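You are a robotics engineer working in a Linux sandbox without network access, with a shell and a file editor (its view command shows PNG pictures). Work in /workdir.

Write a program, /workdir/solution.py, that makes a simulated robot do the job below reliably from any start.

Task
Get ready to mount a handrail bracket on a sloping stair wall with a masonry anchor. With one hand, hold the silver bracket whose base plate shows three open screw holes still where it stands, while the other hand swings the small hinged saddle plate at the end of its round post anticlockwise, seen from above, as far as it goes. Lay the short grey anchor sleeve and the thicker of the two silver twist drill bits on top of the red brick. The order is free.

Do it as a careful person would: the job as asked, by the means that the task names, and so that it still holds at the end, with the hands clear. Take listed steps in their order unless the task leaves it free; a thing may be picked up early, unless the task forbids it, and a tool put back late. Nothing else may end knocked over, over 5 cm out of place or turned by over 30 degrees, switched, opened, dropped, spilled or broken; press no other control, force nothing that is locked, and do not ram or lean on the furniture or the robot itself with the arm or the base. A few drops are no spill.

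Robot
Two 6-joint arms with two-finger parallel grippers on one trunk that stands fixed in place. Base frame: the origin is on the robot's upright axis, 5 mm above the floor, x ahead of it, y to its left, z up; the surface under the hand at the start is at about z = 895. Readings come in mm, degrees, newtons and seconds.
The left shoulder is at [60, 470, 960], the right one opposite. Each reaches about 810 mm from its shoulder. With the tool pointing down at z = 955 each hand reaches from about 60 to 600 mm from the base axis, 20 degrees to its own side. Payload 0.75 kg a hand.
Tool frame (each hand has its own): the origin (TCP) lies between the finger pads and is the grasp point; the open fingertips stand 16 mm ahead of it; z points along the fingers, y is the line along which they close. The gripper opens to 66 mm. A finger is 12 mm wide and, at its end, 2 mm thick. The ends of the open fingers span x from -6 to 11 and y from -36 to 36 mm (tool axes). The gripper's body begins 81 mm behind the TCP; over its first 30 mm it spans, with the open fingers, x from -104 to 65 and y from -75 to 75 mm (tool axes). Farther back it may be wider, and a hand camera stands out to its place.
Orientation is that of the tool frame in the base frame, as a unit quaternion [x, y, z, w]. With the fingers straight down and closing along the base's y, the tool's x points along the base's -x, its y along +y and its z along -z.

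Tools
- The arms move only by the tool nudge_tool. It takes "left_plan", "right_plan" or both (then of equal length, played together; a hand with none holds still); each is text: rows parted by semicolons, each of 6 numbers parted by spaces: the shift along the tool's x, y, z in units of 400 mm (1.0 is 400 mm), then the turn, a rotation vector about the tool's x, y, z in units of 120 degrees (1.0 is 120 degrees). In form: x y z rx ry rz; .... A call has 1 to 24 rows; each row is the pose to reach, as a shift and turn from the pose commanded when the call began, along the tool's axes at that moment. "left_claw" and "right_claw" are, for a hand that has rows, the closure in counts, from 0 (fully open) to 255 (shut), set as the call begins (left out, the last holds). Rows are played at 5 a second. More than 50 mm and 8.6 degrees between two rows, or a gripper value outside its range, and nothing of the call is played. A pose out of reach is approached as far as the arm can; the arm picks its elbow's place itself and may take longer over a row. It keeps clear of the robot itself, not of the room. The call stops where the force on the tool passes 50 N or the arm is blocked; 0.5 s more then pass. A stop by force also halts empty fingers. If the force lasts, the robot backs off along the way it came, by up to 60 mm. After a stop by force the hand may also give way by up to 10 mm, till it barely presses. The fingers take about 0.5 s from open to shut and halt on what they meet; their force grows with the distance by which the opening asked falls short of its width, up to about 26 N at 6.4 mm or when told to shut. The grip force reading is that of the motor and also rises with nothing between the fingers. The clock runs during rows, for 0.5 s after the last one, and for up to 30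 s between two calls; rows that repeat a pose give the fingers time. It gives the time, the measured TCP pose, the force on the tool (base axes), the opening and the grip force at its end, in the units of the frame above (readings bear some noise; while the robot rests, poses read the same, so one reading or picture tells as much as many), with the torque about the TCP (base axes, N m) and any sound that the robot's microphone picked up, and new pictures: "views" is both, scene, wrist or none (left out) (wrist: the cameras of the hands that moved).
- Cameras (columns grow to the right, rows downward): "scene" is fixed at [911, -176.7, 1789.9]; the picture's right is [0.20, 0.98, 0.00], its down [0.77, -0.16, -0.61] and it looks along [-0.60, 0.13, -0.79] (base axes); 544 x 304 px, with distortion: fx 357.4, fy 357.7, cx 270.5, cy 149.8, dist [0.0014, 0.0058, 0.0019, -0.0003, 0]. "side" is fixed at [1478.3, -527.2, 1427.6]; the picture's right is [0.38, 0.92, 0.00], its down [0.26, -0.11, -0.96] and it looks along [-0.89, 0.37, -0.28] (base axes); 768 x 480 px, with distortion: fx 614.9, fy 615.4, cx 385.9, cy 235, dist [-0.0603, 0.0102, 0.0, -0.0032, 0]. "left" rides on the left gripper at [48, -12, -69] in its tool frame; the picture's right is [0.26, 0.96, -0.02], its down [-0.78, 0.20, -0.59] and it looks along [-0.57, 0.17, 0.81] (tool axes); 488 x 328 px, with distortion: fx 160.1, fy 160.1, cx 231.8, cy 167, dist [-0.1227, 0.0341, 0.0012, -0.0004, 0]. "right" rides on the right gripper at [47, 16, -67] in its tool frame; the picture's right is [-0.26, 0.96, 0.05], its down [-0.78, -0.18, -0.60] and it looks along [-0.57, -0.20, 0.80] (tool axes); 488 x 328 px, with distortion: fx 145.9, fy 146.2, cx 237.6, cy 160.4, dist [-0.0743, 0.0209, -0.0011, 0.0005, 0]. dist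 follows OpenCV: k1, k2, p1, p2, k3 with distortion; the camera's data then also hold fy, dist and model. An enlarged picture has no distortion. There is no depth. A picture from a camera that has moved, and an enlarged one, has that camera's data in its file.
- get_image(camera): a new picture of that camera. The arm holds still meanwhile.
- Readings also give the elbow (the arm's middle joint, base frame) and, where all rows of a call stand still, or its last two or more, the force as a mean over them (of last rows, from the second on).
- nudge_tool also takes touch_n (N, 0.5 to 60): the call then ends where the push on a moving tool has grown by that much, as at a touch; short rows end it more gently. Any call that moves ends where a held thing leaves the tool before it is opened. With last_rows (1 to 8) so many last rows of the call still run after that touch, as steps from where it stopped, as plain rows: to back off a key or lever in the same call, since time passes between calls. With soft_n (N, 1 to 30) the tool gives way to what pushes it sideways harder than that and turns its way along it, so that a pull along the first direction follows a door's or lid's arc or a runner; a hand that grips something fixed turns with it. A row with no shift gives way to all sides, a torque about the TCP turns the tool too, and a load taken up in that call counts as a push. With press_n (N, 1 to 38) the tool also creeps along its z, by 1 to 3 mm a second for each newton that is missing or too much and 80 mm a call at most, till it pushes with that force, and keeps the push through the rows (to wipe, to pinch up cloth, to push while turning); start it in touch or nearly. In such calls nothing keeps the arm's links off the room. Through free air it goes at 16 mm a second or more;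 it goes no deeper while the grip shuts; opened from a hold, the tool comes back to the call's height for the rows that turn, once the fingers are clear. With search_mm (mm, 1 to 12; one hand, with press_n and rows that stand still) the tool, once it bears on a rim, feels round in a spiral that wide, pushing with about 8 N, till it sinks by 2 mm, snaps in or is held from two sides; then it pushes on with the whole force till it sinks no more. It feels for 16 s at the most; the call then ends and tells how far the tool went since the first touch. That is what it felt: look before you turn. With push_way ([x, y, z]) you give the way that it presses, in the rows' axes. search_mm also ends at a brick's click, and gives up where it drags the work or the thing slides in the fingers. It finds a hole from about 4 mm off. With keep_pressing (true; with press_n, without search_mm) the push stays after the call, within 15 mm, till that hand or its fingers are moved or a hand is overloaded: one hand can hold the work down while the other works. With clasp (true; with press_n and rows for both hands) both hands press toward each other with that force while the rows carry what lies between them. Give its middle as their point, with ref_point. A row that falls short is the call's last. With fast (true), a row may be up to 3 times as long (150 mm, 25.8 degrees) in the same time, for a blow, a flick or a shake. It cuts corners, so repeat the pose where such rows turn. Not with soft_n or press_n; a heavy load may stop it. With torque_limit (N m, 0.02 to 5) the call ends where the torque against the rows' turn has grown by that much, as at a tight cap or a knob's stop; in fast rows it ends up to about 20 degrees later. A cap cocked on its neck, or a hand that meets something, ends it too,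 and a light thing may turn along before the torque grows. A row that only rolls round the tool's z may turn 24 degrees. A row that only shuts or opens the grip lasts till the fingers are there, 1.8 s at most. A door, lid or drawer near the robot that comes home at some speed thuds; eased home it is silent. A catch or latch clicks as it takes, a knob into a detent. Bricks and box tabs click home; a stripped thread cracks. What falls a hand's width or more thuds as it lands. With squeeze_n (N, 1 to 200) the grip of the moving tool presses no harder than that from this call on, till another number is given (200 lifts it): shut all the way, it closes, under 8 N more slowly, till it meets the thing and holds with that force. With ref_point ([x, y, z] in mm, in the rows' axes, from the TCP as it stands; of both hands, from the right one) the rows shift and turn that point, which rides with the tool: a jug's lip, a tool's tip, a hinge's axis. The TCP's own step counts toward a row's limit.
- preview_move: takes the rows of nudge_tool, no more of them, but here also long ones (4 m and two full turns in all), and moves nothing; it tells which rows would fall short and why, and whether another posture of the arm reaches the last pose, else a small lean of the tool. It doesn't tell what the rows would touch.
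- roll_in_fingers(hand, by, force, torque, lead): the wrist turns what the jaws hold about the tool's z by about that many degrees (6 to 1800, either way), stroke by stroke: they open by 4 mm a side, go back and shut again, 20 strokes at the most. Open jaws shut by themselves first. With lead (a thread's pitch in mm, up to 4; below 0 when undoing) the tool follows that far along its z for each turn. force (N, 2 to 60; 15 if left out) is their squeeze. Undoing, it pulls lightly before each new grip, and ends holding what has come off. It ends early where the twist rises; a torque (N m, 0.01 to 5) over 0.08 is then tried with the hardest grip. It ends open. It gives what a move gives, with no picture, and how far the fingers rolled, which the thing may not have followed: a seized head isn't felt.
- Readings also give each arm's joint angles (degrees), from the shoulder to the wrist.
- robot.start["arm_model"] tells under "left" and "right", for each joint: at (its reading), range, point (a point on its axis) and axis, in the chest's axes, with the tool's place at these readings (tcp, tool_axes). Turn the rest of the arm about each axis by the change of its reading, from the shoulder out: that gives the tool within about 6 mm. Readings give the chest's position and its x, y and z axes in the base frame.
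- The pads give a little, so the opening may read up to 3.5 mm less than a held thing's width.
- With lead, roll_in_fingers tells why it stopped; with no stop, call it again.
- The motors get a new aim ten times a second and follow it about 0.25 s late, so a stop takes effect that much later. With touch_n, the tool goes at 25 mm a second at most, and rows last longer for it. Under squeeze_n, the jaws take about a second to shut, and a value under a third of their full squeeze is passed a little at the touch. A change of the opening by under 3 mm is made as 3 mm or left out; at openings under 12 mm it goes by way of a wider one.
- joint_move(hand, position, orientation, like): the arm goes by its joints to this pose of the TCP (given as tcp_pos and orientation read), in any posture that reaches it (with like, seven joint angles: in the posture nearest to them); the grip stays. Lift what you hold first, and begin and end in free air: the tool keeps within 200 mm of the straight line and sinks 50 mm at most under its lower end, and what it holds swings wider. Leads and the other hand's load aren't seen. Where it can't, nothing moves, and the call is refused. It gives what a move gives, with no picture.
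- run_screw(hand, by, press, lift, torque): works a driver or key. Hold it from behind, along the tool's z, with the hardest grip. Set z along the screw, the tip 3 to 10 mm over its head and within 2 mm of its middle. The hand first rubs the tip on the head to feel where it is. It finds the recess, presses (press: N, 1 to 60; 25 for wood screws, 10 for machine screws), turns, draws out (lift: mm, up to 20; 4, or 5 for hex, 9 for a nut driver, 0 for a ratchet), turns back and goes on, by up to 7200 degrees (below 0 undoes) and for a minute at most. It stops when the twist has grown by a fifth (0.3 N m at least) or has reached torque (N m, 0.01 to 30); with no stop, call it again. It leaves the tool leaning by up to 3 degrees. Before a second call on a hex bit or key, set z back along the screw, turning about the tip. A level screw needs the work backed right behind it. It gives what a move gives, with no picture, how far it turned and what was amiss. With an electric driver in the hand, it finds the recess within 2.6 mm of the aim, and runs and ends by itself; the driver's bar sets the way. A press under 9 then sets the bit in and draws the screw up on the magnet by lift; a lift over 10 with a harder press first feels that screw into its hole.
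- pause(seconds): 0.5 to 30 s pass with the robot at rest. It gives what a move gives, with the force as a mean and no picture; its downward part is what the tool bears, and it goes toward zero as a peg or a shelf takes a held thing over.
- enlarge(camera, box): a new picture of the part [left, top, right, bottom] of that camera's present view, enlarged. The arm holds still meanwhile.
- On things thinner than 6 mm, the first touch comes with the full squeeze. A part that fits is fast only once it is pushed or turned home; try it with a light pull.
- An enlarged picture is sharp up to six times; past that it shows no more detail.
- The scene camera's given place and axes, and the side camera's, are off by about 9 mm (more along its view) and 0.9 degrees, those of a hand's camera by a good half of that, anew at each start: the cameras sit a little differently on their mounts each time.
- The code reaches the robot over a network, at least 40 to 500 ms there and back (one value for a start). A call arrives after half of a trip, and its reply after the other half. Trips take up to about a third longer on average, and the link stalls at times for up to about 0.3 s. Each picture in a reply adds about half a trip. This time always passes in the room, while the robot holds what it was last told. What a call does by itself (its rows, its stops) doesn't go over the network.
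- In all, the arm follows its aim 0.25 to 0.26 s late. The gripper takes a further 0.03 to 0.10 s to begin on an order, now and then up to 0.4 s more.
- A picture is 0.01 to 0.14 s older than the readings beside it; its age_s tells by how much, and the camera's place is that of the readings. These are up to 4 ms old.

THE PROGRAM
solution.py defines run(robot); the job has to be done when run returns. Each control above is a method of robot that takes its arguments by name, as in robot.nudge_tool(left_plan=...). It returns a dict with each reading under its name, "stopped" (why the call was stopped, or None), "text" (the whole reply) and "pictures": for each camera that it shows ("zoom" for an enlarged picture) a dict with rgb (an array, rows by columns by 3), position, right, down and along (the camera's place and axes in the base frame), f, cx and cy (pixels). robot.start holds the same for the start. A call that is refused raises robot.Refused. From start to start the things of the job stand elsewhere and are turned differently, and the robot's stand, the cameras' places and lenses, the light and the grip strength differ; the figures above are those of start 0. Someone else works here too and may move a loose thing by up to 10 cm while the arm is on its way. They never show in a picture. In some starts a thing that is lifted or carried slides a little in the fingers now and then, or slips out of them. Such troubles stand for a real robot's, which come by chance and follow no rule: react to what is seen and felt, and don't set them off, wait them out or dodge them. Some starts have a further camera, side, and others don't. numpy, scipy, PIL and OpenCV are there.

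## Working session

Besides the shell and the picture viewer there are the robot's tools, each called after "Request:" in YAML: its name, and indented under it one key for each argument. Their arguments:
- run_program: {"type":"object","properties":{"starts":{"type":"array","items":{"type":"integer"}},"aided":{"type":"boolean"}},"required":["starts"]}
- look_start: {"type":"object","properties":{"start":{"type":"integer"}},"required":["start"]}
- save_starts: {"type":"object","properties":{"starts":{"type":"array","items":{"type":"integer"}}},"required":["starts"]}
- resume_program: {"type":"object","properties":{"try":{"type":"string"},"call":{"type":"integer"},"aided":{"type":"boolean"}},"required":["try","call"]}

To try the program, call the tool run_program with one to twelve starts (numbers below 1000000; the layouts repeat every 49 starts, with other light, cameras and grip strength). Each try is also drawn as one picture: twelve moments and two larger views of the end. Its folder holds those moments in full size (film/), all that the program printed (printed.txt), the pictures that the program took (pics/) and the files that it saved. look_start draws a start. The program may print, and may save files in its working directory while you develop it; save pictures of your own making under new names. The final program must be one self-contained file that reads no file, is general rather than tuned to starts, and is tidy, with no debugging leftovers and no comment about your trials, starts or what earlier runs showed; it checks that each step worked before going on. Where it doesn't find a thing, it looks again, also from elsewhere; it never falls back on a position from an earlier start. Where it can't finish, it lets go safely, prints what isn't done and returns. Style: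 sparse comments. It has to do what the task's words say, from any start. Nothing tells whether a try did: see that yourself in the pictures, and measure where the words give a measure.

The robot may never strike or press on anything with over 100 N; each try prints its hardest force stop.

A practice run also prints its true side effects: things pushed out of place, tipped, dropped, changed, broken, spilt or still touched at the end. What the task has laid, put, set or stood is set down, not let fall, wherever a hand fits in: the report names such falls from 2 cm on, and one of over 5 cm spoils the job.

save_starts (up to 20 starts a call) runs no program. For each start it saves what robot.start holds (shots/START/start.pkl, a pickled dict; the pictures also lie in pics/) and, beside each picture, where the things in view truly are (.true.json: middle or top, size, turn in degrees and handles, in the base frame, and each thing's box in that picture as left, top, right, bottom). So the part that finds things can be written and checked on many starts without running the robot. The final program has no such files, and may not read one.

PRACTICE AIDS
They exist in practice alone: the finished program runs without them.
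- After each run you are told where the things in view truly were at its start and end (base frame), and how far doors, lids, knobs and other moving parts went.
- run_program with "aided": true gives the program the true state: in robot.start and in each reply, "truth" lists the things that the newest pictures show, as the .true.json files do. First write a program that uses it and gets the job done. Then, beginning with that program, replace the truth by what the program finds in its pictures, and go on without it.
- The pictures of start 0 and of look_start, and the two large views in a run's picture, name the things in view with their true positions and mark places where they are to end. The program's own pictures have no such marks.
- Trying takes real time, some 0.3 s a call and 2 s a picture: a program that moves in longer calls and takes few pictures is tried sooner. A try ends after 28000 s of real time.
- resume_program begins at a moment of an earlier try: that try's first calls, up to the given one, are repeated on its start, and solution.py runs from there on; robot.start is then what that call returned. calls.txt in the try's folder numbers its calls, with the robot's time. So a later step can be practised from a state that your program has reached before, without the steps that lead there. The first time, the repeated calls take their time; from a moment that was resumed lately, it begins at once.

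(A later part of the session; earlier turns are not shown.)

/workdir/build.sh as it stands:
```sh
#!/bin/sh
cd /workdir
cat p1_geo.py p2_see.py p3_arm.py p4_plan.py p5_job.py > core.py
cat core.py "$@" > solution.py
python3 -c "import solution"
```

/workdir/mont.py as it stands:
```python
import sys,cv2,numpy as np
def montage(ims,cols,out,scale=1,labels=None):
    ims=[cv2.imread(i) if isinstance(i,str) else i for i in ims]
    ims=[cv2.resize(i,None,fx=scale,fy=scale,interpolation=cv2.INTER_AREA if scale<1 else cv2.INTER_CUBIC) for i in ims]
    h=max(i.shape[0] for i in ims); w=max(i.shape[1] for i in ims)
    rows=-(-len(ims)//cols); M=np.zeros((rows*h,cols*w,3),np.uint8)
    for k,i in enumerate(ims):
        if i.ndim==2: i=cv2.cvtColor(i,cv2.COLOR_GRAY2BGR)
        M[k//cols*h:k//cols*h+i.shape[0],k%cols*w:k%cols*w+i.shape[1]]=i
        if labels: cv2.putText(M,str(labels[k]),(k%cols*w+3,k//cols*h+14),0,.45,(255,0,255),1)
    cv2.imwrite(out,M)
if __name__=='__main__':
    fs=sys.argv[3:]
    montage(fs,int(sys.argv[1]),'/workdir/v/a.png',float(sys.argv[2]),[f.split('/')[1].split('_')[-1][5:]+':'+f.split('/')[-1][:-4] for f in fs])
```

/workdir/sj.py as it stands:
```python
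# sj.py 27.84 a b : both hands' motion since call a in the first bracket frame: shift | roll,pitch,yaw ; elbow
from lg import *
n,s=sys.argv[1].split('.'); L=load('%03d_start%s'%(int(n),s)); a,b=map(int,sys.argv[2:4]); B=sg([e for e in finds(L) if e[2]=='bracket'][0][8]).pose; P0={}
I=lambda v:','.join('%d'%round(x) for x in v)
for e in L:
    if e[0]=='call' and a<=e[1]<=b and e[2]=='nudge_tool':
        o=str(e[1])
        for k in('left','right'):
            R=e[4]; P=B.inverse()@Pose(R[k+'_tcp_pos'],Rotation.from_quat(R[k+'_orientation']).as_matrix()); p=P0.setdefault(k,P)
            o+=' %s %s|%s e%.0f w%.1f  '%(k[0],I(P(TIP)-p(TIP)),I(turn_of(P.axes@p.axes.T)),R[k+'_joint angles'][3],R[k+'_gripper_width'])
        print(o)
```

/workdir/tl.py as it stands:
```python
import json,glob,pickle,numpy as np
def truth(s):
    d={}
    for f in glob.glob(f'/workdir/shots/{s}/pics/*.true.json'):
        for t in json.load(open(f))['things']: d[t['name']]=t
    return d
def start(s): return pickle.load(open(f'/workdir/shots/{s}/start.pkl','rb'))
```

```bash
cd /workdir && cat p2_see.py
```

```text
# Pictures

class View:
    def __init__(self, picture, shift=0.0, blockers=(), cast=1):
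        self.rgb = (picture['rgb'] / cast).astype(np.float32)
        self.eye = np.array(picture['position']) + shift
        self.axes = np.column_stack([picture['right'], picture['down'], picture['along']])
        self.focal = picture['f']
        self.centre = np.array([picture['cx'], picture['cy']])
        self.bend = picture.get('dist', [0, 0])[:2]
        self.shape = np.array(self.rgb.shape[1::-1])
        self.blockers = list(blockers)
        grey = self.rgb.mean(2)
        white = np.maximum(np.median(self.rgb[grey >= np.percentile(grey, 75)], axis=0), 40)
        self.cast = white / white.mean()
        self.paint(grey * 200 / white.mean())

    def paint(self, grey):
        self.grey = blurred(grey.astype(np.float32), 0.8)
        self.slope = np.dstack([cv2.Sobel(self.grey, -1, 1, 0), cv2.Sobel(self.grey, -1, 0, 1)]) / 8
        self.plain = morphed((np.abs(self.slope).sum(2) < 3).astype(np.uint8), cv2.MORPH_ERODE, 41)
        self.fields = {}

    def repainted(self, grey):
        other = copy(self)
        other.paint(grey)
        return other

    def project(self, points):
        local = (points - self.eye) @ self.axes
        flat = local[..., :2] / np.maximum(local[..., 2:], 1.0)
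        if any(self.bend):
            r2 = np.minimum((flat ** 2).sum(-1, keepdims=True), 4)
            flat = flat * (1 + self.bend[0] * r2 + self.bend[1] * r2 ** 2)
        return flat * self.focal + self.centre

    def on_level(self, pixels, height):
        rays = np.dstack([(pixels - self.centre) / self.focal, np.ones(pixels.shape[:2])]) @ self.axes.T
        return self.eye + rays * (height - self.eye[2]) / np.minimum(rays[..., 2:], -0.01)

    def scale(self, point):
        return self.focal / max((point - self.eye) @ self.axes[:, 2], 30)

    def normals(self, points, tangents):
        along = unit(self.project(points + 0.1 * tangents) - self.project(points))
        return along[:, ::-1] * [-1, 1]

    def shows(self, points):
        pixels = self.project(points)
        shown = ((pixels > 1) & (pixels < self.shape - 2)).all(-1)
        for pose, solids, margin in self.blockers:
            local, eye = pose.local(points), pose.local(self.eye)
            for solid in solids:
                shown &= ~solid.hides(local, eye, margin)
        return shown

    def field(self, blur):
        """Edge directions as doubled angles, of length near 1 where an edge is clear."""
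        step = max(round(3 * np.log2(blur)), -1)
        if step not in self.fields:
            blur = 2 ** (step / 3)
            gx, gy = cv2.split(self.slope)
            a, b, energy = (blurred(m, blur) for m in (gx * gx - gy * gy, 2 * gx * gy, gx * gx + gy * gy))
            self.fields[step] = np.dstack([a, b]) / (energy + 9 / max(blur, 1) ** 0.5)[..., None]
        return self.fields[step]

    def agreement(self, points, tangents, shifts, blur):
        """How well an edge runs along each outline point, for each shift of the outline: -1 to 1."""
        nx, ny = self.normals(points, tangents).T
        seen = sample(self.field(blur * self.scale(points.mean(0))), self.project(points + shifts[:, None]))
        return seen[..., 0] * (nx * nx - ny * ny) + seen[..., 1] * 2 * nx * ny

    def snap(self, points, tangents, reach):
        """The nearest strong edge across each outline point: pixels, normals and weights."""
        reach = max(reach * self.scale(points.mean(0)), 2)
        pixels, normals = self.project(points), self.normals(points, tangents)
        steps = np.linspace(-reach, reach, 41)
        slope = sample(self.slope, pixels[:, None] + normals[:, None] * steps[:, None])
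        across = np.abs((slope * normals[:, None]).sum(-1))
        strength = np.maximum(3 * across - 2 * np.linalg.norm(slope, axis=-1), 0)
        peaks = np.zeros_like(strength)
        peaks[:, 1:-1] = strength[:, 1:-1] * (across[:, 1:-1] >= np.maximum(across[:, 2:], across[:, :-2]))
        best = (np.sqrt(peaks) * np.exp(-0.6 * (steps / reach) ** 2)).argmax(1)
        weights = np.clip(peaks[np.arange(len(best)), best] / 4 - 0.25, 0, 1)
        return pixels + normals * steps[best, None], normals, weights


def sample(image, pixels):
    pixels = np.clip(pixels, -10, 10000).astype(np.float32)
    parts = np.array_split(pixels, len(pixels) // 30000 + 1)
    return np.concatenate([cv2.remap(image, part, None, cv2.INTER_LINEAR) for part in parts])


def blurred(image, radius):
    return cv2.GaussianBlur(image, (0, 0), radius)


def morphed(image, operation, diameter):
    return cv2.morphologyEx(image, operation, cv2.getStructuringElement(cv2.MORPH_ELLIPSE, (diameter, diameter)))


def ramp(value, none, full):
    return np.clip((value - none) / (full - none), 0, 1)


def redness(rgb):
    r, g, b = cv2.split(blurred(rgb, 1))
    return ramp((r - np.maximum(g, b)) / (r + 15), 0.14, 0.28)


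@dataclass
class Sighting:
    pose: Pose
    angle: float = 0.0
    score: float = 0.0
    on_red: bool = False
    roomiest: float = 0.0


def best(sightings):
    return max(sightings, key=lambda sighting: sighting.score)


class Shape:
    """A thing whose outline can be found in a view. Its origin is on the surface under its middle."""
    name = ''
    middle = np.zeros(3)
    radius = 0.0
    solids = ()
    bulky = True
    symmetry = 360
    grain = 3.0
    detail = 1.0
    tries = 4
    least_score = 0.5

    def outline(self, eye, angle):
        raise NotImplementedError

    def bent(self, points, parts, angle):
        return points

    def hinged(self, view, sighting):
        return sighting

    def likeness(self, view, sighting):
        return 1.0

    def shown_outline(self, view, sighting):
        points, tangents, parts = self.outline(sighting.pose.local(view.eye), sighting.angle)
        shown = view.shows(sighting.pose(points))
        return points[shown], tangents[shown], parts[shown], shown.mean()

    def proposals(self, view, guess, reach, swing, rises):
        cells = int(np.ceil(reach * 5 / size(guess.pose.place - view.eye)))
        half = reach / cells
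        ticks = np.linspace(-half, half, int(2 * half / self.grain) + 2)
        shifts = np.array(list(product(ticks, ticks, rises)))
        swing = min(swing, self.symmetry / 2)
        yaws = np.linspace(-swing, swing, 2 * int(np.radians(swing) * self.radius / self.grain / 1.6 + 0.5) + 1)
        found = []
        centres = (2 * np.arange(cells) + 1) * half - reach
        for dx, dy in product(centres, centres):
            centre = guess.pose.moved([dx, dy, 0])
            likely = shifts[self.likely(view, centre(self.middle) + shifts)]
            found += [self.best_shifted(view, replace(guess, pose=centre.swung(yaw)), likely) for yaw in yaws if len(likely)]
        kept = []
        ends = np.array([X, -X]) * self.radius
        for one in sorted(found, key=lambda s: -s.score):
            if all(size(one.pose(ends) - other.pose(ends)) > 4 * self.grain for other in kept):
                kept.append(one)
            if len(kept) == self.tries * min(cells, 3):
                break
        return kept

    def likely(self, view, middles):
        pixels = view.project(middles)
        return ((pixels > -50) & (pixels < view.shape + 50)).all(1) & (sample(view.plain, pixels[:, None])[:, 0] < 1)

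    def best_shifted(self, view, sighting, shifts):
        scores = self.rough_scores(view, sighting, shifts)
        return replace(sighting, pose=sighting.pose.moved(shifts[scores.argmax()]), score=scores.max())

    def rough_scores(self, view, sighting, shifts):
        pose = sighting.pose
        points, tangents, _ = self.outline(pose.local(view.eye), sighting.angle)
        return view.agreement(pose(points[::2]), tangents[::2] @ pose.axes.T, shifts, 0.45 * self.grain).mean(1)

    def refine(self, view, sighting, prior, spread):
        """Gauss-Newton fit of pose and angle; spread tells how far each may be from the prior."""
        for reach in np.array([2, 1.3, 0.8, 0.5, 0.4]) * self.grain:
            points, tangents, parts, _ = self.shown_outline(view, sighting)
            if len(points) < 16:
                return replace(sighting, score=0.0)
            pose = sighting.pose
            scale = view.scale(pose(self.middle))
            pixels, normals, weights = view.snap(pose(points), tangents @ pose.axes.T, reach)
            noise = (0.3 * scale + 0.4) * np.sqrt(len(points) / 30)
            offset = np.r_[pose(self.middle) - prior.pose(self.middle), turn_of(pose.axes @ prior.pose.axes.T),
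                           sighting.angle - prior.angle]

            def changed(x):
                return Pose.putting(self.middle, pose(self.middle) + x[:3], turn(x[3:6]) @ pose.axes)

            def misses(x):
                return ((view.project(changed(x)(self.bent(points, parts, x[6]))) - pixels) * normals).sum(1)

            x = np.zeros(7)
            miss = misses(x)
            slopes = np.column_stack([misses(d) - miss for d in 0.1 * np.eye(7)]) / 0.1
            firm = 1 / np.square(spread)
            for _ in range(6):
                trust = weights / (1 + ((miss + slopes @ x) / max(0.3 * reach * scale, 0.7)) ** 2) / noise ** 2
                x = -np.linalg.solve((slopes.T * trust) @ slopes + np.diag(firm), slopes.T @ (trust * miss) + firm * offset)
            sighting = Sighting(changed(x), sighting.angle + x[6])
        return self.judged(view, sighting)

    def agreement(self, view, sighting):
        points, tangents, parts, share = self.shown_outline(view, sighting)
        if len(points) < 16:
            return np.zeros(len(points)), parts, 0.0
        pose = sighting.pose
        return view.agreement(pose(points), tangents @ pose.axes.T, np.zeros((1, 3)), 0.15 * self.grain)[0], parts, share

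    def judged(self, view, sighting):
        agreement, _, share = self.agreement(view, sighting)
        return replace(sighting, score=share and agreement.mean() * self.likeness(view, sighting) * min(1, share / 0.5))

    def confirms(self, view, sighting):
        return sighting.score > self.least_score

    def find(self, view, guess, reach, swing, height):
        """The best sighting within reach and swing of the guess, given the doubt in its height."""
        def fit(start):
            prior = replace(start, pose=start.pose.moved((guess.pose.place - start.pose.place) * Z))
            fitted = self.refine(view, start, prior, np.array([100, 100, height, slope, slope, 400, 30]))
            return replace(fitted, score=fitted.score * (1 - 0.1 * size(fitted.pose.place - guess.pose.place) / max(reach, 60)))

        slope, rises = min(height, 3), height * np.arange(-2, 3) if height > 5 else (0,)
        seen = best([fit(fit(one)) for one in [guess] + self.proposals(view, guess, reach, swing, rises)])
        gaze = unit(seen.pose(self.middle) - view.eye)
        nudges = np.vstack([view.axes.T[:2], 2 * gaze, 4 * gaze]) * self.grain
        for _ in range(3):
            start = best([seen, fit(self.hinged(view, seen))])
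            seen = best([start] + [fit(replace(start, pose=start.pose.moved(nudge))) for nudge in (*nudges, *-nudges)])
            if seen.score < start.score + 0.01:
                break
        return seen


class Fingertips(Shape):
    name = 'fingertips'
    middle = TIP
    radius = 45
    grain = 1.2

    def outline(self, eye, angle):
        curves = []
        for s in (-1, 1):
            edges = [((7.2, 0, 16), (-0.8, 0, 16), 8), ((-2.15, 0.09, 15), (-9.5, 2, -6), 14),
                     ((8.4, 1.45, 15), (11.8, 8.95, -2), 14)]
            for a, b, count in edges:
                a, b = ((np.array(p) + Y * FULL_OPENING / 2) * [1, s, 1] for p in (a, b))
                curves.append(('finger', line(a, b, count)))
        return join(curves)

    def contrasts(self, view, tool, shifts):
        """How much lighter it is just outside the outline than just inside, for each shift: 0 to 1."""
        points, tangents, _ = self.outline(None, 0)
        pixels, normals = view.project(tool(points) + shifts[:, None]), view.normals(tool(points), tangents @ tool.axes.T)
        cores = tool(np.sign(points) * [0, FULL_OPENING / 2 + 4, 0])
        outward = np.sign(((view.project(tool(points)) - view.project(cores)) * normals).sum(1, keepdims=True))
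        step = 1.2 * view.scale(tool(TIP)) * outward * normals
        return ramp(sample(view.grey, pixels + step) / (sample(view.grey, pixels - step) + 5), 1, 1.5).mean(1)

    def rough_scores(self, view, sighting, shifts):
        return super().rough_scores(view, sighting, shifts) + self.contrasts(view, sighting.pose, shifts)

    def likeness(self, view, sighting):
        return self.contrasts(view, sighting.pose, np.zeros((1, 3)))[0]

    def locate(self, view, tool):
        """The hand's pose as its own camera sees it."""
        across, along = np.arange(-14, 14.1, 1.0), np.arange(-30, 30.1, 2.0)
        shifts = np.array(list(product(across, across, along))) @ view.axes.T
        guess = self.best_shifted(view, Sighting(tool), shifts)
        return self.refine(view, guess, guess, np.array([50, 50, 50, 0.01, 0.01, 0.01, 1]))


class Bracket(Shape):
    """x runs along the post to the saddle; the angle is the saddle's, anticlockwise."""
    name = 'bracket'
    middle = np.array([10.0, 0, 40])
    radius = 70
    pivot = np.array([61.0, 0, 66])
    rail = np.array([25.3, 0, 0])
    stop = 40.0
    post = Solid([(x, 8 * np.cos(a), 66 + 8 * np.sin(a)) for x in (-18, 55) for a in np.arange(12) * np.pi / 6])
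    upright = box((-17, 6), (-6, 6), (6, 60))
    plate = box((-55, 20.3), (-23.6, 23.6), (0, 6.4))
    hinge = box((55, 65), (-5, 5), (59, 73))
    solids = [post, upright, plate, box((55, 78), (-17, 17), (51, 81))]

    def __init__(self, holder=None):
        self.holder, self.least_score = holder, 0.33 if holder else 0.5

    def saddle(self, angle):
        return Pose(self.pivot, about_z(angle))

    def bent(self, points, parts, angle):
        return np.where((parts == 'saddle')[:, None], self.saddle(angle)(points - self.pivot), points)

    def hinged(self, view, sighting):
        return best([self.judged(view, replace(sighting, angle=angle)) for angle in np.linspace(-self.stop, self.stop, 17)])

    def outline(self, eye, angle):
        saddle = self.saddle(angle)
        curves = [('saddle', (saddle(points), tangents @ saddle.axes.T)) for points, tangents in self.saddle_edges()]
        curves += [('post', edge) for edge in self.post_edges(eye)] + [('plate', edge) for edge in self.plate_edges(eye)]
        curves += [('hole', arc(np.array([x, y, 6.2]), 6.1 * X, 6.1 * Y, np.arange(0, 360, 36)))
                   for x, y in ((7.7, 16.2), (7.7, -16.2), (-43.5, 0))]
        points, tangents, parts = join(curves)
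        shown = ~self.hides(points, eye, saddle)
        return points[shown], tangents[shown], parts[shown]

    def saddle_edges(self):
        yield line((-4.3, -4, 7.3), (-4.3, 4, 7.3), 4)
        for s in (-1, 1):
            yield line((-3.8, s * 4.5, 7.3), (3, s * 4.5, 7.3), 4)
            for radius in (19.8, 22.3):
                rim = self.rail - radius * about_y(s * 41)[:, 0]
                yield line(rim - 12.5 * Y, rim + 12.5 * Y, 10)
                yield arc(self.rail + s * 13 * Y, -radius * X, radius * Z, np.linspace(-37, 37, 8))

    def post_edges(self, eye):
        across = (eye - self.pivot) * [0, 1, 1]
        front, flank, ahead = 7.9 * unit(across), 7.9 * np.cross(unit(across), X), 7.9 / max(size(across), 9)
        for s in (-1, 1):
            rim = self.pivot * Z + ahead * front + s * np.sqrt(1 - ahead ** 2) * flank
            yield line(rim - 17 * X, rim + 54 * X, 20)
        for x in (-17.8, 49.4, 54.8):
            yield arc(self.pivot * Z + x * X, front, flank, np.linspace(-65, 65, 6))

    @staticmethod
    def plate_edges(eye):
        for s in (-1, 1):
            z = 6.2 * (s * eye[1] < 23.4)
            yield line((-50, s * 23.4, z), (15.3, s * 23.4, z), 16)
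        for x, far in ((-55.2, eye[0] > -55.2), (20.4, eye[0] < 20.4)):
            yield line((x, -18.6, 6.2 * far), (x, 18.6, 6.2 * far), 12)

    def hides(self, points, eye, saddle):
        lifted = points + 1.5 * unit(eye - points)
        hidden = np.any([solid.hides(lifted, eye, -0.7) for solid in (self.post, self.upright, self.hinge)], axis=0)
        ray = saddle.local(lifted[:, None] + unit(eye - points)[:, None] * np.arange(0, 130, 1.5)[:, None]) - self.rail
        x, y, z = np.moveaxis(ray, -1, 0)
        hidden |= ((np.abs(np.hypot(x, z) - 21.05) < 1.15) & (np.abs(y) < 12.9) & (np.abs(z) < -0.86 * x)).any(1)
        for solid in hand_solids(14) if self.holder else ():
            hidden |= solid.hides(self.holder.local(points), self.holder.local(eye), 2)
        return hidden

    def confirms(self, view, sighting):
        """Only the bare bracket shows its screw holes."""
        agreement, parts, _ = self.agreement(view, sighting)
        return super().confirms(view, sighting) and agreement[parts == 'hole'].sum() > 0.25 * max(sum(parts == 'hole'), 8)


class Brick(Shape):
    name = 'brick'
    height = 65.0
    middle = np.array([0, 0, 40.0])
    radius = 125
    solids = [box((-107, 107), (-51, 51), (0, height))]
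    symmetry = 180
    grain = 6.0
    detail = 0.5

    def outline(self, eye, angle):
        half = np.array([106.5, 50, self.height / 2])
        centre = half * Z
        curves = []
        for k, a, b in product(range(3), (-1, 1), (-1, 1)):
            along, first, second = np.roll(np.eye(3), -k, 0) * [[1], [a], [b]]
            facing = [(eye - centre - n * half) @ n > 0 for n in (first, second)]
            if facing[0] != facing[1]:
                middle, reach = centre + (first + second) * half, along * (half - 4)
                curves.append(('edge', line(middle - reach, middle + reach, int(half[k] / 3.5))))
        return join(curves)

    def likely(self, view, middles):
        return (sample(view.grey, view.project(middles[:, None]))[:, 0] > 100) | ~view.shows(middles)

    def rough_scores(self, view, sighting, shifts):
        points = sighting.pose(self.outline(sighting.pose.local(view.eye), 0)[0][::2])
        inner = points + 0.15 * (points.mean(0) - points)
        filled = sample(view.grey, view.project(inner + shifts[:, None])).mean(1) / 200
        return super().rough_scores(view, sighting, shifts) + 0.5 * filled

    def likeness(self, view, sighting):
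        top = sighting.pose(list(product(np.linspace(-95, 95, 12), np.linspace(-40, 40, 6), [self.height])))
        top = top[view.shows(top)]
        if len(top) < 10:
            return 0.0
        return min(1, sample(view.grey, view.project(top)[None]).mean() / 170)

    def find(self, view, *args):
        return super().find(view.repainted(200 * redness(view.rgb)), *args)

    def adjusted(self, view, guess):
        """A close view shows few of its edges, so it may only shift a good guess a little."""
        view = view.repainted(200 * redness(view.rgb))
        starts = [replace(guess, pose=guess.pose @ Pose([0, y, z])) for y in (0, -14, 14) for z in (0, -10, 10)]
        fits = [self.refine(view, start, guess, np.array([6, 12, 6, 2, 2, 5, 1])) for start in starts]
        return best([replace(fit, score=fit.score - (size(fit.pose(self.middle) - guess.pose(self.middle)) / 55) ** 2) for fit in fits])


class Chart:
    """A view redrawn to scale on a level plane, with the patches of fine streaks that bare metal shows."""
    pitch = 0.4

    def __init__(self, view, centre, radius):
        self.eye, self.corner = view.eye, centre - [radius, radius, 0]
        ticks = self.pitch * np.arange(5 * int(2 * radius / self.pitch / 5))
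        grid = self.corner + np.dstack(np.meshgrid(ticks, ticks, 0))
        pixels = view.project(grid)
        shown = view.shows(grid[2::5, 2::5]).repeat(5, 0).repeat(5, 1)
        self.shown = morphed(shown.astype(np.uint8), cv2.MORPH_ERODE, 7)
        self.rgb = sample(view.rgb, pixels)
        self.grey = np.log(sample(view.grey, pixels) + 30)
        self.red = redness(self.rgb)
        self.gleams = morphed(self.grey, cv2.MORPH_TOPHAT, 9)
        self.amid_red = morphed((self.red > 0.5).astype(np.uint8), cv2.MORPH_BLACKHAT, 35).astype(np.float32)
        contrasts = (morphed(self.grey, cv2.MORPH_CLOSE, n) - morphed(self.grey, cv2.MORPH_OPEN, n) for n in (9, 15))
        self.streaks = [np.maximum(contrast * (1 - self.red), 0.3 * self.amid_red) * self.shown for contrast in contrasts]

    def at(self, image, points):
        return sample(image, (points - self.corner)[..., :2] / self.pitch)

    def patches(self, least, most):
        for streaks, level in product(self.streaks, np.geomspace(0.025, 0.25, 7)):
            mask = morphed(morphed((streaks > level).astype(np.uint8), cv2.MORPH_CLOSE, 5), cv2.MORPH_OPEN, 7)
            _, labels, stats, _ = cv2.connectedComponentsWithStats(mask)
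            for label, (x, y, width, height, count) in enumerate(stats):
                if label and least < count * self.pitch ** 2 < most:
                    rows, columns = np.nonzero(labels[y:y + height, x:x + width] == label)
                    yield self.corner + self.pitch * np.column_stack([columns + x, rows + y, 0 * rows])

    def strips(self, length, width):
        """The straight strips that make up the patches; things that touch share a patch."""
        normals = arc(0 * X, X, Y, np.arange(0, 180, 3))[0]
        for patch in self.patches(0.4 * length * width, 2 * length * width + 1500):
            rest = np.ones(len(patch), bool)
            while rest.sum() * self.pitch ** 2 > 0.35 * length * width:
                offsets = (patch - patch.mean(0)) @ normals.T
                offsets -= offsets.min() - 10
                counts = [np.bincount(row.astype(int), minlength=int(offsets.max()) + 10) for row in offsets[rest][::3].T]
                votes = cv2.GaussianBlur(np.float32(counts), (21, 1), width / 3)
                angle, offset = np.unravel_index(votes.argmax(), votes.shape)
                inside = np.abs(offsets[:, angle] - offset - 0.5) < width / 2 + 1.5
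                rest &= ~inside
                yield patch[inside]


class Rod:
    """A round thing of grey metal that lies along x. Its origin is on the surface under its middle."""
    bulky = False
    symmetry = 180
    detail = 2.8
    least_score = 0.25

    def __init__(self, name, length, width, taper):
        self.name, self.length, self.width, self.taper = name, length, width, taper
        self.middle, self.radius = Z * width / 2, length / 2
        self.core, self.flanks = np.linspace(-0.3, 0.3, 9) * width, np.array([-1, 1]) * (width / 2 + 5)
        self.solids = [box((-length / 2, length / 2), (-width / 2, width / 2), (0, width))]

    def measured(self, chart, strip, height):
        """A strip as a sighting of this rod, scored by its length, its width and its look."""
        def probe(image, xs, ys):
            return chart.at(image, frame(np.dstack(np.meshgrid(xs, ys * slant, 0))))

        frame = Pose(strip.mean(0), about_z(heading(np.linalg.eigh(np.cov(strip[:, :2].T))[1][:, 1])))
        eye, along = frame.local(chart.eye), frame.local(strip)[:, 0]
        slant = np.hypot(1, eye[1] / eye[2])
        ends = np.array([along.min(), along.max()])
        beyond = ends[:, None] + np.outer([-1, 1], [2.5, 4, 5.5])
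        ends += [1, -1] * (0.5 + 0.4 * (self.width - self.taper) * np.abs(eye[0] - ends) / eye[2])
        excess = np.ptp(ends) / self.length - 1
        if abs(excess) > 0.55:
            return Sighting(frame)

        xs, ys = np.arange(ends[0] + 2, ends[1] - 2, chart.pitch), np.arange(-10, 10, chart.pitch)
        on_red = probe(chart.red, xs, self.flanks).mean() > 0.55
        band = self.band(chart, probe, xs, ys, on_red) + 1e-6
        frame = frame.moved(frame.axes[:, 1] * np.average(ys, weights=band) * slant)

        free = np.array([probe(chart.shown, stretch, self.core).all() for stretch in beyond])
        if free.all() or excess > 0:
            doubt = np.hypot(height / eye[2], 0.02 + 0.8 / self.length) * (1 + on_red)
            middle, length_fit = ends.mean(), np.exp(-(excess / doubt) ** 2 / 10)
        else:
            middle = (ends + [self.radius, -self.radius])[free.argmax()]
            length_fit = 0.5 * free.any() * ramp(excess, -0.6, -0.2)
        width_fit = ramp(abs(band.sum() * chart.pitch - self.width - 0.4 + 1.2 * on_red) - self.taper, 2.8, 1.6)
        strength = np.median(probe(chart.streaks[1], xs, self.core)) + 1e-6
        runs_on = max(probe(chart.streaks[1], stretch, self.core).mean(0).min() for stretch in beyond) / strength
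        look = 1 if on_red else self.look(chart, probe, xs, strength, size(eye))
        score = length_fit * width_fit * ramp(runs_on, 0.4, 0.15) * look
        return Sighting(Pose(frame(middle * X) - self.middle, frame.axes), score=score, on_red=on_red)

    @staticmethod
    def band(chart, probe, xs, ys, on_red):
        """Where the metal is across a strip; unlike its shadow, it varies lengthwise."""
        if on_red:
            return ramp(probe(chart.amid_red, xs, ys).mean(1), 0.3, 0.5)
        changes = np.abs(np.gradient(probe(chart.grey, xs, ys), axis=1)) * probe(chart.shown, xs, ys)
        changes = np.minimum(changes, np.percentile(changes, 95)).mean(1)
        return ramp((changes - changes.min()) / (np.ptp(changes) + 1e-6), 0.3, 0.55)

    def look(self, chart, probe, xs, strength, distance):
        """How much a strip looks like grey, gleaming metal on the plain, light bench: 0 to 1."""
        rim = np.linspace(xs[0] - 9, xs[-1] + 9, 30)
        clear = (probe(chart.shown, rim, self.flanks) > 0) & (probe(chart.red, rim, self.flanks) < 0.2)
        if clear.mean() < 0.3:
            return 0.0
        clutter = np.percentile(probe(chart.streaks[0], rim, self.flanks)[clear], 70) / strength
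        dark, light = np.percentile(probe(chart.grey, rim, self.flanks)[clear], [22, 85])
        crosswise, lengthwise = np.abs(np.gradient(probe(chart.grey, xs, np.arange(-7, 8) * chart.pitch))).mean((1, 2))
        grain = crosswise / (lengthwise + 1e-6)
        colour = probe(chart.rgb, xs, self.core).mean((0, 1)) + 1
        gleam = np.percentile(probe(chart.gleams, xs, self.core).max(0), 60)
        # From close by it mirrors the dark hand.
        shade = probe(chart.grey, xs, self.core).mean() - light + 0.15 * ramp(distance, 330, 130)
        uneven = light - dark - self.length / 400
        return np.prod([ramp(grain, 1.5, 2.6), ramp(grain, 11, 8), ramp(strength, 0.05, 0.1), ramp(gleam, 0.02, 0.045),
                        ramp(np.ptp(colour) / colour.mean(), 0.34, 0.22), ramp(shade, -0.65, -0.45),
                        ramp(clutter, 0.25, 0.12), ramp(uneven, 0.32, 0.12), ramp(np.exp(light) - 30, 115, 155)])

    def find(self, view, guess, reach, swing, height):
        chart = Chart(view, guess.pose(self.middle), reach + self.radius + 25)
        found = [self.measured(chart, strip, max(height, 9)) for strip in chart.strips(self.length, self.width)]
        found = [one for one in found if one.score > 0 and one.on_red == guess.on_red]
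        yaws = [(heading(one.pose.axes[:, 0] @ guess.pose.axes) + 90) % 180 - 90 for one in found]
        found = [one for one, yaw in zip(found, yaws) if abs(yaw) < swing + 8]
        if not found:
            return replace(guess, score=0.0)
        lead = best(found)
        alike = [one for one in found if one.score > 0.8 * lead.score and size(one.pose.place - lead.pose.place) < 12]
        way = sum(one.pose.axes[:, 0] * np.sign(one.pose.axes[:, 0] @ lead.pose.axes[:, 0]) for one in alike)
        way = way if way @ guess.pose.axes[:, 0] >= 0 else -way
        pose = Pose(np.median([one.pose.place for one in alike], axis=0), about_z(heading(way)))
        return replace(lead, pose=pose, roomiest=self.roomiest(chart, pose))

    def roomiest(self, chart, pose):
        """The place near the middle where the least other metal lies in the fingers' way."""
        def clutter(x):
            beside = np.meshgrid(x + np.arange(-14, 15), np.outer([-1, 1], self.width / 2 + np.arange(6, 17)), 0)
            return (chart.at(chart.streaks[0], pose(np.dstack(beside))) > 0.12).mean() + abs(x) / 2000

        return min(range(-6, 7, 2), key=clutter)

    def confirms(self, view, sighting):
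        return sighting.score > 0.55


FINGERTIPS, BRACKET, BRICK = Fingertips(), Bracket(), Brick()
SLEEVE, BIT = Rod('anchor sleeve', 38, 9.8, 2), Rod('thick drill bit', 102, 8, 0)
```

```bash
cd /workdir && python3 sj.py 29.84 24 59; echo; python3 sj.py 29.83 31 81; cat runs/029_start83/dev.txt | cut -c1-200; cat lg.py | head -40; cat dev.py
```

```text
24 l 0,0,0|0,0,0 e77 w65.9   r 0,0,0|0,0,0 e61 w65.9  
25 l 0,0,0|0,0,0 e77 w65.9   r 0,0,0|0,0,0 e61 w15.0  
26 l 0,0,0|0,0,0 e77 w65.9   r 0,0,-1|0,0,0 e61 w15.0  
27 l 265,-42,-92|-31,49,109 e44 w65.9   r 0,0,-1|0,0,0 e61 w15.0  
28 l 285,-46,-100|-30,57,116 e38 w65.9   r 0,0,-1|0,0,0 e61 w15.0  
29 l 284,-49,-172|-25,58,115 e49 w65.9   r 0,0,-1|0,0,0 e61 w15.0  
31 l 284,-49,-175|-25,58,115 e48 w44.0   r 0,0,-1|0,0,0 e61 w15.0  
32 l 270,-57,-200|-24,57,113 e59 w44.0   r 0,1,-1|0,0,0 e61 w15.0  
34 l 269,-58,-201|-24,57,113 e59 w28.0   r 0,1,-1|0,0,0 e61 w15.0  
35 l 270,-68,-211|-25,57,112 e62 w28.0   r 0,1,-1|0,0,0 e61 w15.0  
37 l 267,-74,-219|-25,57,112 e63 w28.0   r 0,1,-1|0,0,0 e61 w15.0  
38 l 268,-75,-220|-25,57,113 e63 w28.0   r 0,1,-1|0,0,0 e61 w15.0  
40 l 268,-78,-226|-25,57,113 e64 w28.0   r 0,1,-1|0,0,0 e61 w15.0  
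41 l 268,-78,-226|-25,57,112 e64 w28.0   r 0,1,-1|0,0,0 e61 w15.0  
42 l 267,-77,-226|-25,57,112 e64 w3.4   r -2,1,-1|0,-1,0 e61 w15.0  
43 l 269,-74,-227|-31,56,120 e75 w3.5   r -1,1,-1|0,-1,0 e61 w15.2  
44 l 269,-73,-228|-36,56,128 e83 w3.8   r -1,1,-1|0,-1,0 e61 w15.2  
45 l 268,-70,-226|-43,55,137 e92 w2.9   r -2,1,-1|0,-1,0 e61 w15.2  
46 l 266,-77,-224|-46,55,140 e96 w0.0   r -1,0,-2|0,-1,0 e61 w15.0  
47 l 265,-78,-223|-45,55,140 e96 w27.7   r 3,1,-2|0,-1,0 e61 w15.0  
48 l 259,-66,-209|-45,55,140 e95 w28.0   r 1,0,-2|0,-1,0 e61 w15.0  
49 l 259,-65,-209|-45,55,141 e95 w44.0   r 1,0,-2|0,-1,0 e61 w15.0  
51 l 259,-65,-205|-45,55,140 e95 w44.0   r 1,0,-2|0,-1,0 e61 w15.0  
52 l 259,-65,-201|-46,55,140 e95 w44.0   r 1,0,-2|0,-1,0 e61 w15.0  
53 l 259,-65,-196|-46,54,140 e95 w44.0   r 1,0,-2|0,-1,0 e61 w15.0  
54 l 247,-44,-174|-46,55,139 e94 w44.0   r 1,0,-2|0,-1,0 e61 w15.0  
55 l 246,-43,-90|-47,55,139 e82 w44.0   r 1,0,-2|0,-1,0 e61 w15.0  
56 l 29,-5,-4|-5,-1,14 e75 w44.0   r 1,0,-2|0,-1,0 e61 w15.0  
57 l 1,0,6|0,-1,0 e75 w44.0   r 1,0,-2|0,-1,0 e61 w15.0  
58 l 1,0,6|0,-1,0 e75 w65.9   r 1,0,-2|0,-1,0 e61 w15.0  
59 l 1,0,6|0,-1,0 e75 w65.9   r 0,0,-2|0,-1,0 e61 w65.9  

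31 l 0,0,0|0,0,0 e57 w43.9   r 0,0,0|0,0,0 e57 w15.1  
32 l 18,-24,-29|-1,0,-2 e55 w43.9   r 0,0,0|0,0,0 e57 w15.1  
34 l 19,-25,-30|-1,0,-2 e55 w28.1   r 0,0,0|0,0,0 e57 w15.1  
35 l 19,-30,-43|-1,0,-2 e57 w28.1   r 0,0,0|0,0,0 e57 w15.1  
37 l 19,-35,-52|-1,0,-2 e60 w28.1   r 0,0,0|0,0,0 e57 w15.1  
38 l 19,-37,-52|-1,0,-2 e60 w28.1   r 0,0,0|0,0,0 e57 w15.1  
40 l 20,-40,-55|-1,-1,-2 e61 w28.1   r 0,0,0|0,0,0 e57 w15.1  
41 l 20,-40,-56|-1,-1,-2 e61 w28.1   r 0,0,0|0,0,0 e57 w15.1  
42 l 20,-41,-56|-1,-1,-2 e61 w28.1   r 0,0,0|0,0,0 e57 w15.1  
43 l 20,-41,-56|-1,0,-2 e61 w28.1   r 0,0,0|0,0,0 e57 w15.1  
44 l 20,-40,-56|-1,0,-2 e61 w28.1   r 0,0,0|0,0,0 e57 w15.1  
45 l 21,-34,-55|-1,-1,-1 e61 w2.3   r -2,0,0|0,0,0 e57 w15.1  
46 l 19,-36,-57|-1,0,8 e72 w0.0   r 1,0,0|0,0,0 e57 w15.1  
47 l 18,-37,-56|-1,0,8 e72 w27.3   r 11,3,0|0,0,-1 e57 w15.1  
48 l 16,-25,-43|-1,0,8 e70 w28.1   r 4,1,0|0,0,-1 e57 w15.1  
49 l 16,-25,-43|-1,0,8 e70 w43.9   r 4,1,0|0,0,-1 e57 w15.1  
51 l 16,-25,-43|-1,0,8 e70 w28.1   r 4,1,0|0,0,-1 e57 w15.1  
52 l 23,-25,-46|-3,4,4 e59 w28.1   r 4,1,0|0,0,-1 e57 w15.1  
53 l 22,-26,-47|-4,5,4 e59 w28.1   r 4,1,0|0,0,-1 e57 w15.1  
55 l 22,-32,-60|-4,5,4 e61 w28.1   r 4,1,0|0,0,-1 e57 w15.1  
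56 l 23,-32,-59|-3,5,4 e62 w28.1   r 4,1,0|0,0,-1 e57 w15.1  
57 l 22,-32,-59|-3,5,4 e62 w28.1   r 4,1,0|0,0,-1 e57 w15.1  
58 l 22,-32,-57|-3,4,4 e61 w28.1   r 4,1,0|0,0,-1 e57 w15.1  
60 l 24,-34,-58|-3,4,4 e62 w28.1   r 4,1,0|0,0,-1 e57 w15.1  
61 l 23,-35,-60|-3,5,4 e62 w28.1   r 4,1,0|0,0,-1 e57 w15.1  
62 l 23,-35,-62|-3,5,5 e62 w28.1   r 4,1,0|0,0,-1 e57 w15.1  
63 l 23,-34,-62|-3,4,4 e63 w4.7   r 0,0,0|0,0,0 e57 w15.1  
64 l 23,-32,-63|-3,5,14 e72 w4.7   r 1,0,0|0,0,0 e57 w15.1  
65 l 23,-30,-63|-2,5,23 e81 w4.4   r 2,1,0|0,0,0 e57 w15.1  
66 l 23,-28,-64|-1,5,33 e89 w4.4   r 3,1,0|0,0,0 e57 w15.1  
67 l 21,-27,-64|-1,5,43 e96 w3.9   r 3,1,0|0,0,0 e57 w15.1  
68 l 21,-27,-64|-1,6,45 e97 w3.9   r 3,1,0|0,0,0 e57 w15.1  
69 l 21,-26,-64|0,6,45 e97 w28.3   r 3,1,0|0,-1,0 e57 w15.1  
70 l 12,-27,-41|-1,6,45 e97 w28.3   r 3,1,0|0,-1,0 e57 w15.1  
71 l 12,-27,-41|-1,6,45 e97 w44.5   r 3,1,0|0,-1,0 e57 w15.1  
73 l 11,-26,-37|-1,5,45 e97 w44.5   r 3,1,1|0,-1,0 e57 w15.1  
74 l 12,-26,-32|-1,5,45 e97 w44.5   r 3,1,1|0,-1,0 e57 w15.1  
75 l -5,-9,-6|-1,4,44 e96 w44.5   r 3,1,0|0,0,0 e57 w15.1  
76 l -5,-8,75|-2,4,45 e84 w44.5   r 3,1,0|0,0,0 e57 w15.1  
77 l -215,5,152|40,-45,-80 e76 w44.5   r 3,1,0|0,0,0 e57 w15.1  
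78 l -268,7,171|35,-48,-110 e76 w44.5   r 3,1,0|0,0,0 e57 w15.1  
79 l -268,7,171|35,-48,-110 e76 w66.0   r 3,1,0|0,-1,0 e57 w15.1  
80 l -268,7,171|35,-48,-110 e76 w66.0   r -1,-1,0|0,0,0 e57 w15.1  
81 l -268,7,171|35,-48,-110 e76 w66.0   r -4,-1,0|0,1,0 e57 w66.0  
  5 brick   s0.78 d[-3  0  2] y-0 a0/0 0.6s
  9 bracket s0.59 d[ 5 -1  2] y0 a-0/-0 13.7s
 12 bracket s0.63 d[-1 14  7] y2 a-2/-0 1.0s
 14 bracket s0.69 d[-4 16  8] y2 a-0/-0 0.3s
 16 bracket s0.68 d[-7 16  7] y2 a-1/-0 0.3s
 19 bracket s0.71 d[-8 16  7] y2 a-0/-0 0.3s
 30 bracket s0.61 d[-2  1  1] y-0 a3/0 0.5s
 33 bracket s0.65 d[-1  2  2] y0 a0/0 0.4s
 36 bracket s0.69 d[-1  2  2] y-0 a1/0 0.3s
 39 bracket s0.69 d[-1  1  2] y-0 a1/0 0.3s
 50 bracket s0.65 d[-7  2  7] y-1 a1/0 0.6s
 54 bracket s0.65 d[-6  3  8] y-0 a0/0 0.4s
 59 bracket s0.68 d[-6  3  8] y0 a-0/0 0.4s
 72 bracket s0.58 d[-9  9 13] y2 a42/39 0.4s
 87 bracket s0.62 d[ 8 -3  6] y1 a41/39 1.3s
import pickle,sys,glob
from core import *
from mont import montage
SH={s.name:s for s in(BRACKET,BRICK,SLEEVE,BIT)}
_S={}
def solid(c):
    k=c.tobytes()
    if k not in _S: _S[k]=Solid(c)
    return _S[k]
def load(run): return pickle.load(open(glob.glob(f'/workdir/runs/{run}/log.pkl')[0],'rb'))
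def view_of(k):
    p,shift,bl=k
    return View(dict(p,rgb=cv2.imdecode(p['rgb'],1)),shift,[(Pose(a,b),[solid(c) for c in cs],m) for a,b,cs,m in bl],p.get('cast',1))
def sg(p): return p and Sighting(Pose(p[0],p[1]),p[2],p[3])
def draw(view,shape,s,im=None,col=(0,255,0)):
    if im is None: im=np.ascontiguousarray(view.rgb[...,::-1]).astype(np.uint8)
    pts=s.pose(shape.shown_outline(view,s)[0]) if shape.bulky else shape.probes(view,s.pose,np.linspace(-1,1,12),[-1,1]).reshape(-1,3)
    for u in view.project(pts): cv2.circle(im,tuple(int(round(v)) for v in u),1,col,-1)
    return im
def finds(L): return [e for e in L if e[0]=='find']
if __name__=='__main__':
    L=load(sys.argv[1]); want=[int(a) for a in sys.argv[4:]]; ims=[];lab=[]
    for e in finds(L):
        if e[1] in want or not want:
            ims.append(draw(view_of(e[3]),SH[e[2]],sg(e[7]))); lab.append('%d %.2f'%(e[1],e[7][3]))
    montage(ims,int(sys.argv[2]),'v/a.png',float(sys.argv[3]),lab)


# ---- dev hooks
import pickle as _pk, time as _time
_T, _LOG, _PIC = {}, [], {}
_NAMES = {'bracket': 'bare handrail bracket', 'brick': 'brick', 'anchor sleeve': 'lead anchor', 'thick drill bit': 'thick masonry bit'}


def _true(name):
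    t = _T.get(_NAMES.get(name))
    if not t:
        return None
    if name == 'bracket':
        A = about_z(t['yaw'] + 90)
        s = _T['bracket saddle']
        return Sighting(Pose(np.array(s['pivot']) - A @ BRACKET.pivot, A), s['now'])
    if name == 'brick':
        return Sighting(Pose(t['centre'][:2] + [t['foot_top_z'][0]], about_z(t['yaw'])))
    return Sighting(Pose(np.array(t['centre']) - 4.3 * Z, about_z(t['yaw'] + 90)))


class _Spy:
    def __init__(self, robot):
        self._r, self.start, self.Refused, self.n = robot, robot.start, robot.Refused, 0
        _T.update({t['name']: t for t in robot.start.get('truth') or []})

    def __getattr__(self, name):
        def call(**kw):
            r = getattr(self._r, name)(**kw)
            self.n += 1
            _T.update({t['name']: t for t in r.get('truth') or []})
            _LOG.append(('call', self.n, name, kw, {k: v for k, v in r.items() if k not in ('pictures', 'text')},
                         [l for l in r['text'].split('\n') if 'reach' in l or 'sound' in l.lower() or 'stop' in l.lower()]))
            return r
        return call


_view_init, _find, _rfind, _run = View.__init__, Shape.find, Rod.find, run


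def _init(self, picture, shift=0.0, blockers=(), cast=1):
    _view_init(self, picture, shift, blockers, cast)
    self.source = (dict(picture, cast=cast), shift)


def _keep(view):
    picture, shift = view.source
    return (dict(picture, rgb=cv2.imencode('.png', np.round(picture['rgb']).astype(np.uint8))[1]), shift,
            [(p.place, p.axes, [s.corners for s in ss], m) for p, ss, m in view.blockers])


def _plain(s):
    return s and (s.pose.place, s.pose.axes, s.angle, s.score)


_adj = Brick.adjusted


def _logged_find(self, view, guess, *a, **k):
    t0 = _time.time()
    seen = (_adj if not a else _find if self.bulky else _rfind)(self, view, guess, *a, **k)
    true = _true(self.name)
    _LOG.append(('find', _SPY.n, self.name, _keep(view), _plain(guess), a, k, _plain(seen), _plain(true), _T.get(_NAMES.get(self.name))))
    ref = true or guess
    yaw = (heading(seen.pose.axes[:, 0]) - heading(ref.pose.axes[:, 0]) + self.symmetry / 2) % self.symmetry - self.symmetry / 2
    _say('%3d %-7s s%.2f d%s y%.0f a%.0f/%.0f %.1fs' % (_SPY.n, self.name[-7:] + '*' * (not a), seen.score, np.round(seen.pose.place - ref.pose.place).astype(int), yaw, seen.angle, ref.angle, _time.time() - t0))
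    return seen


_OUT = []
_print = print


def _say(*a):
    _OUT.append(' '.join(str(x) for x in a))


def print(*a):
    _say(*a)
    if _LOUD:
        _print(*a)


def run(robot):
    global _SPY
    _SPY = _Spy(robot)
    View.__init__, Shape.find, Rod.find, Brick.adjusted = _init, _logged_find, _logged_find, _logged_find
    _LOG.append(('start', {k: v for k, v in robot.start.items() if k != 'pictures'}))
    try:
        _run(_SPY)
    finally:
        _pk.dump(_LOG, open('log.pkl', 'wb'))
        open('dev.txt', 'w').write('\n'.join(_OUT) + '\n')
_LOUD = True
```

```bash
cd /workdir && cat pk.py; python3 pk.py 3 0.9 29.84:21,39,50 29.83:28,42,50 && echo ok
```

```text
# pk.py cols scale run:call,call ... raw zoom pictures of finds
from lg import *
ims=[];lab=[]
for a in sys.argv[3:]:
    r,cs=a.split(':'); n,s=r.split('.'); L=load('%03d_start%s'%(int(n),s)); want=[int(c) for c in cs.split(',')]
    for e in finds(L):
        if e[1] in want: 
            im=cv2.imdecode(e[3][0]['rgb'],1)[...,::-1]; k=min(488/im.shape[1],360/im.shape[0]); ims.append(cv2.resize(im,None,fx=k,fy=k)); lab.append('%s:%d'%(r,e[1]))
montage(ims,int(sys.argv[1]),'v/a.png',float(sys.argv[2]),lab)
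ok
```

View /workdir/v/a.png

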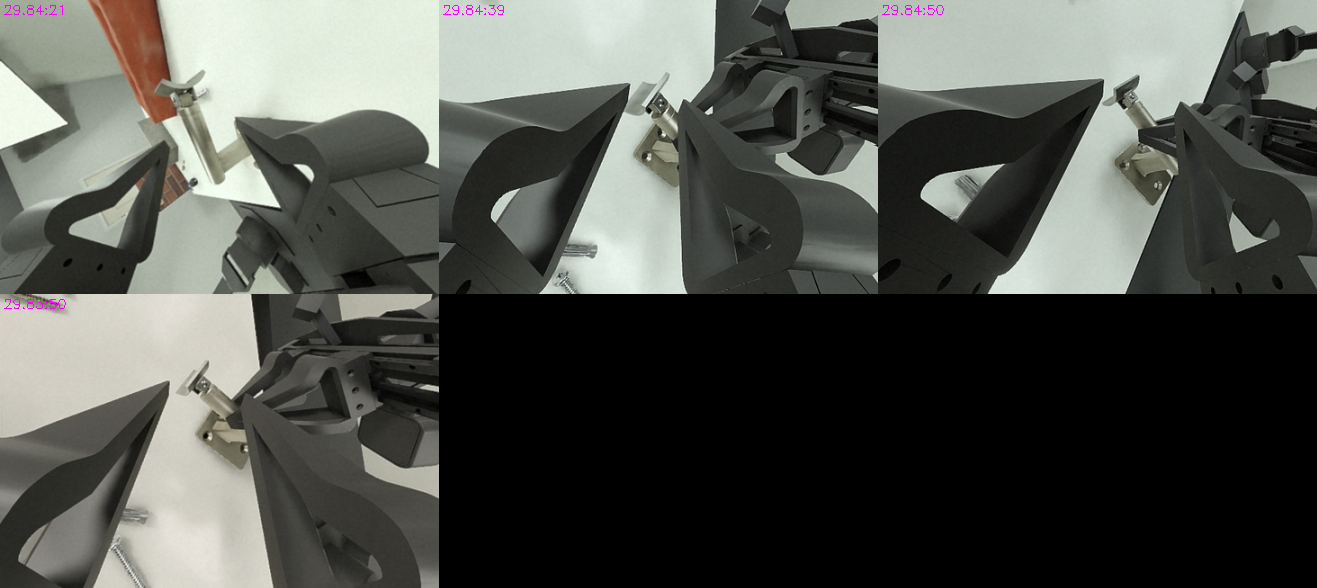

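```bash
cd /workdir; ./build.sh && cat t11.py
```

```text
from core import *
import core
from tl import *
import sys,time
class A: pass
def setup(s):
    st=start(s); T=truth(s); arms=[]
    for side in('left','right'):
        a=A(); a.side=side; a.linkage=Linkage(st,side); arms.append(a)
    ax=about_z(T['bare handrail bracket']['yaw']+90); br=Pose(np.array(T['bracket saddle']['pivot'])-ax@BRACKET.pivot,ax)
    t=T['brick']; brick=Pose(t['centre'][:2]+[t['foot_top_z'][0]],about_z(t['yaw']))
    return arms,br,brick,T
core.chosen=lambda o,f,e:cheapest(o,f)
if __name__=='__main__':
  R=[]
  for s in range(39):
    arms,br,brick,T=setup(s); t0=time.time()
    hind=lambda p,o:8*crowding(clearance(p,hand_solids(o),brick,BRICK.solids),-8,24)
    c,ch=plan_swing(arms,Sighting(br),hind)
    R.append((heading(br.axes[:,0])%360,'%d c%.1f %s'%(s,c,ch and ch[0].side[0]+'%.0f/%.0f'%tuple(np.degrees(np.arcsin([ch[1].axes[2,1],ch[1].axes[0,2]])))+' +%d'%ch[3].first+' f%d t%.0f l%.0f'%(np.sign(ch[3].pinch.axes[1,0]),np.degrees(np.arcsin(abs(ch[3].pinch.axes[2,1]))),np.degrees(np.arcsin(ch[3].pinch.axes[1,2]))*np.sign(ch[3].pinch.axes[1,0]))+(' %.0fs'%(time.time()-t0))*(time.time()-t0>1))))
  print(' | '.join('%.0f:%s'%r for r in sorted(R)))
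```

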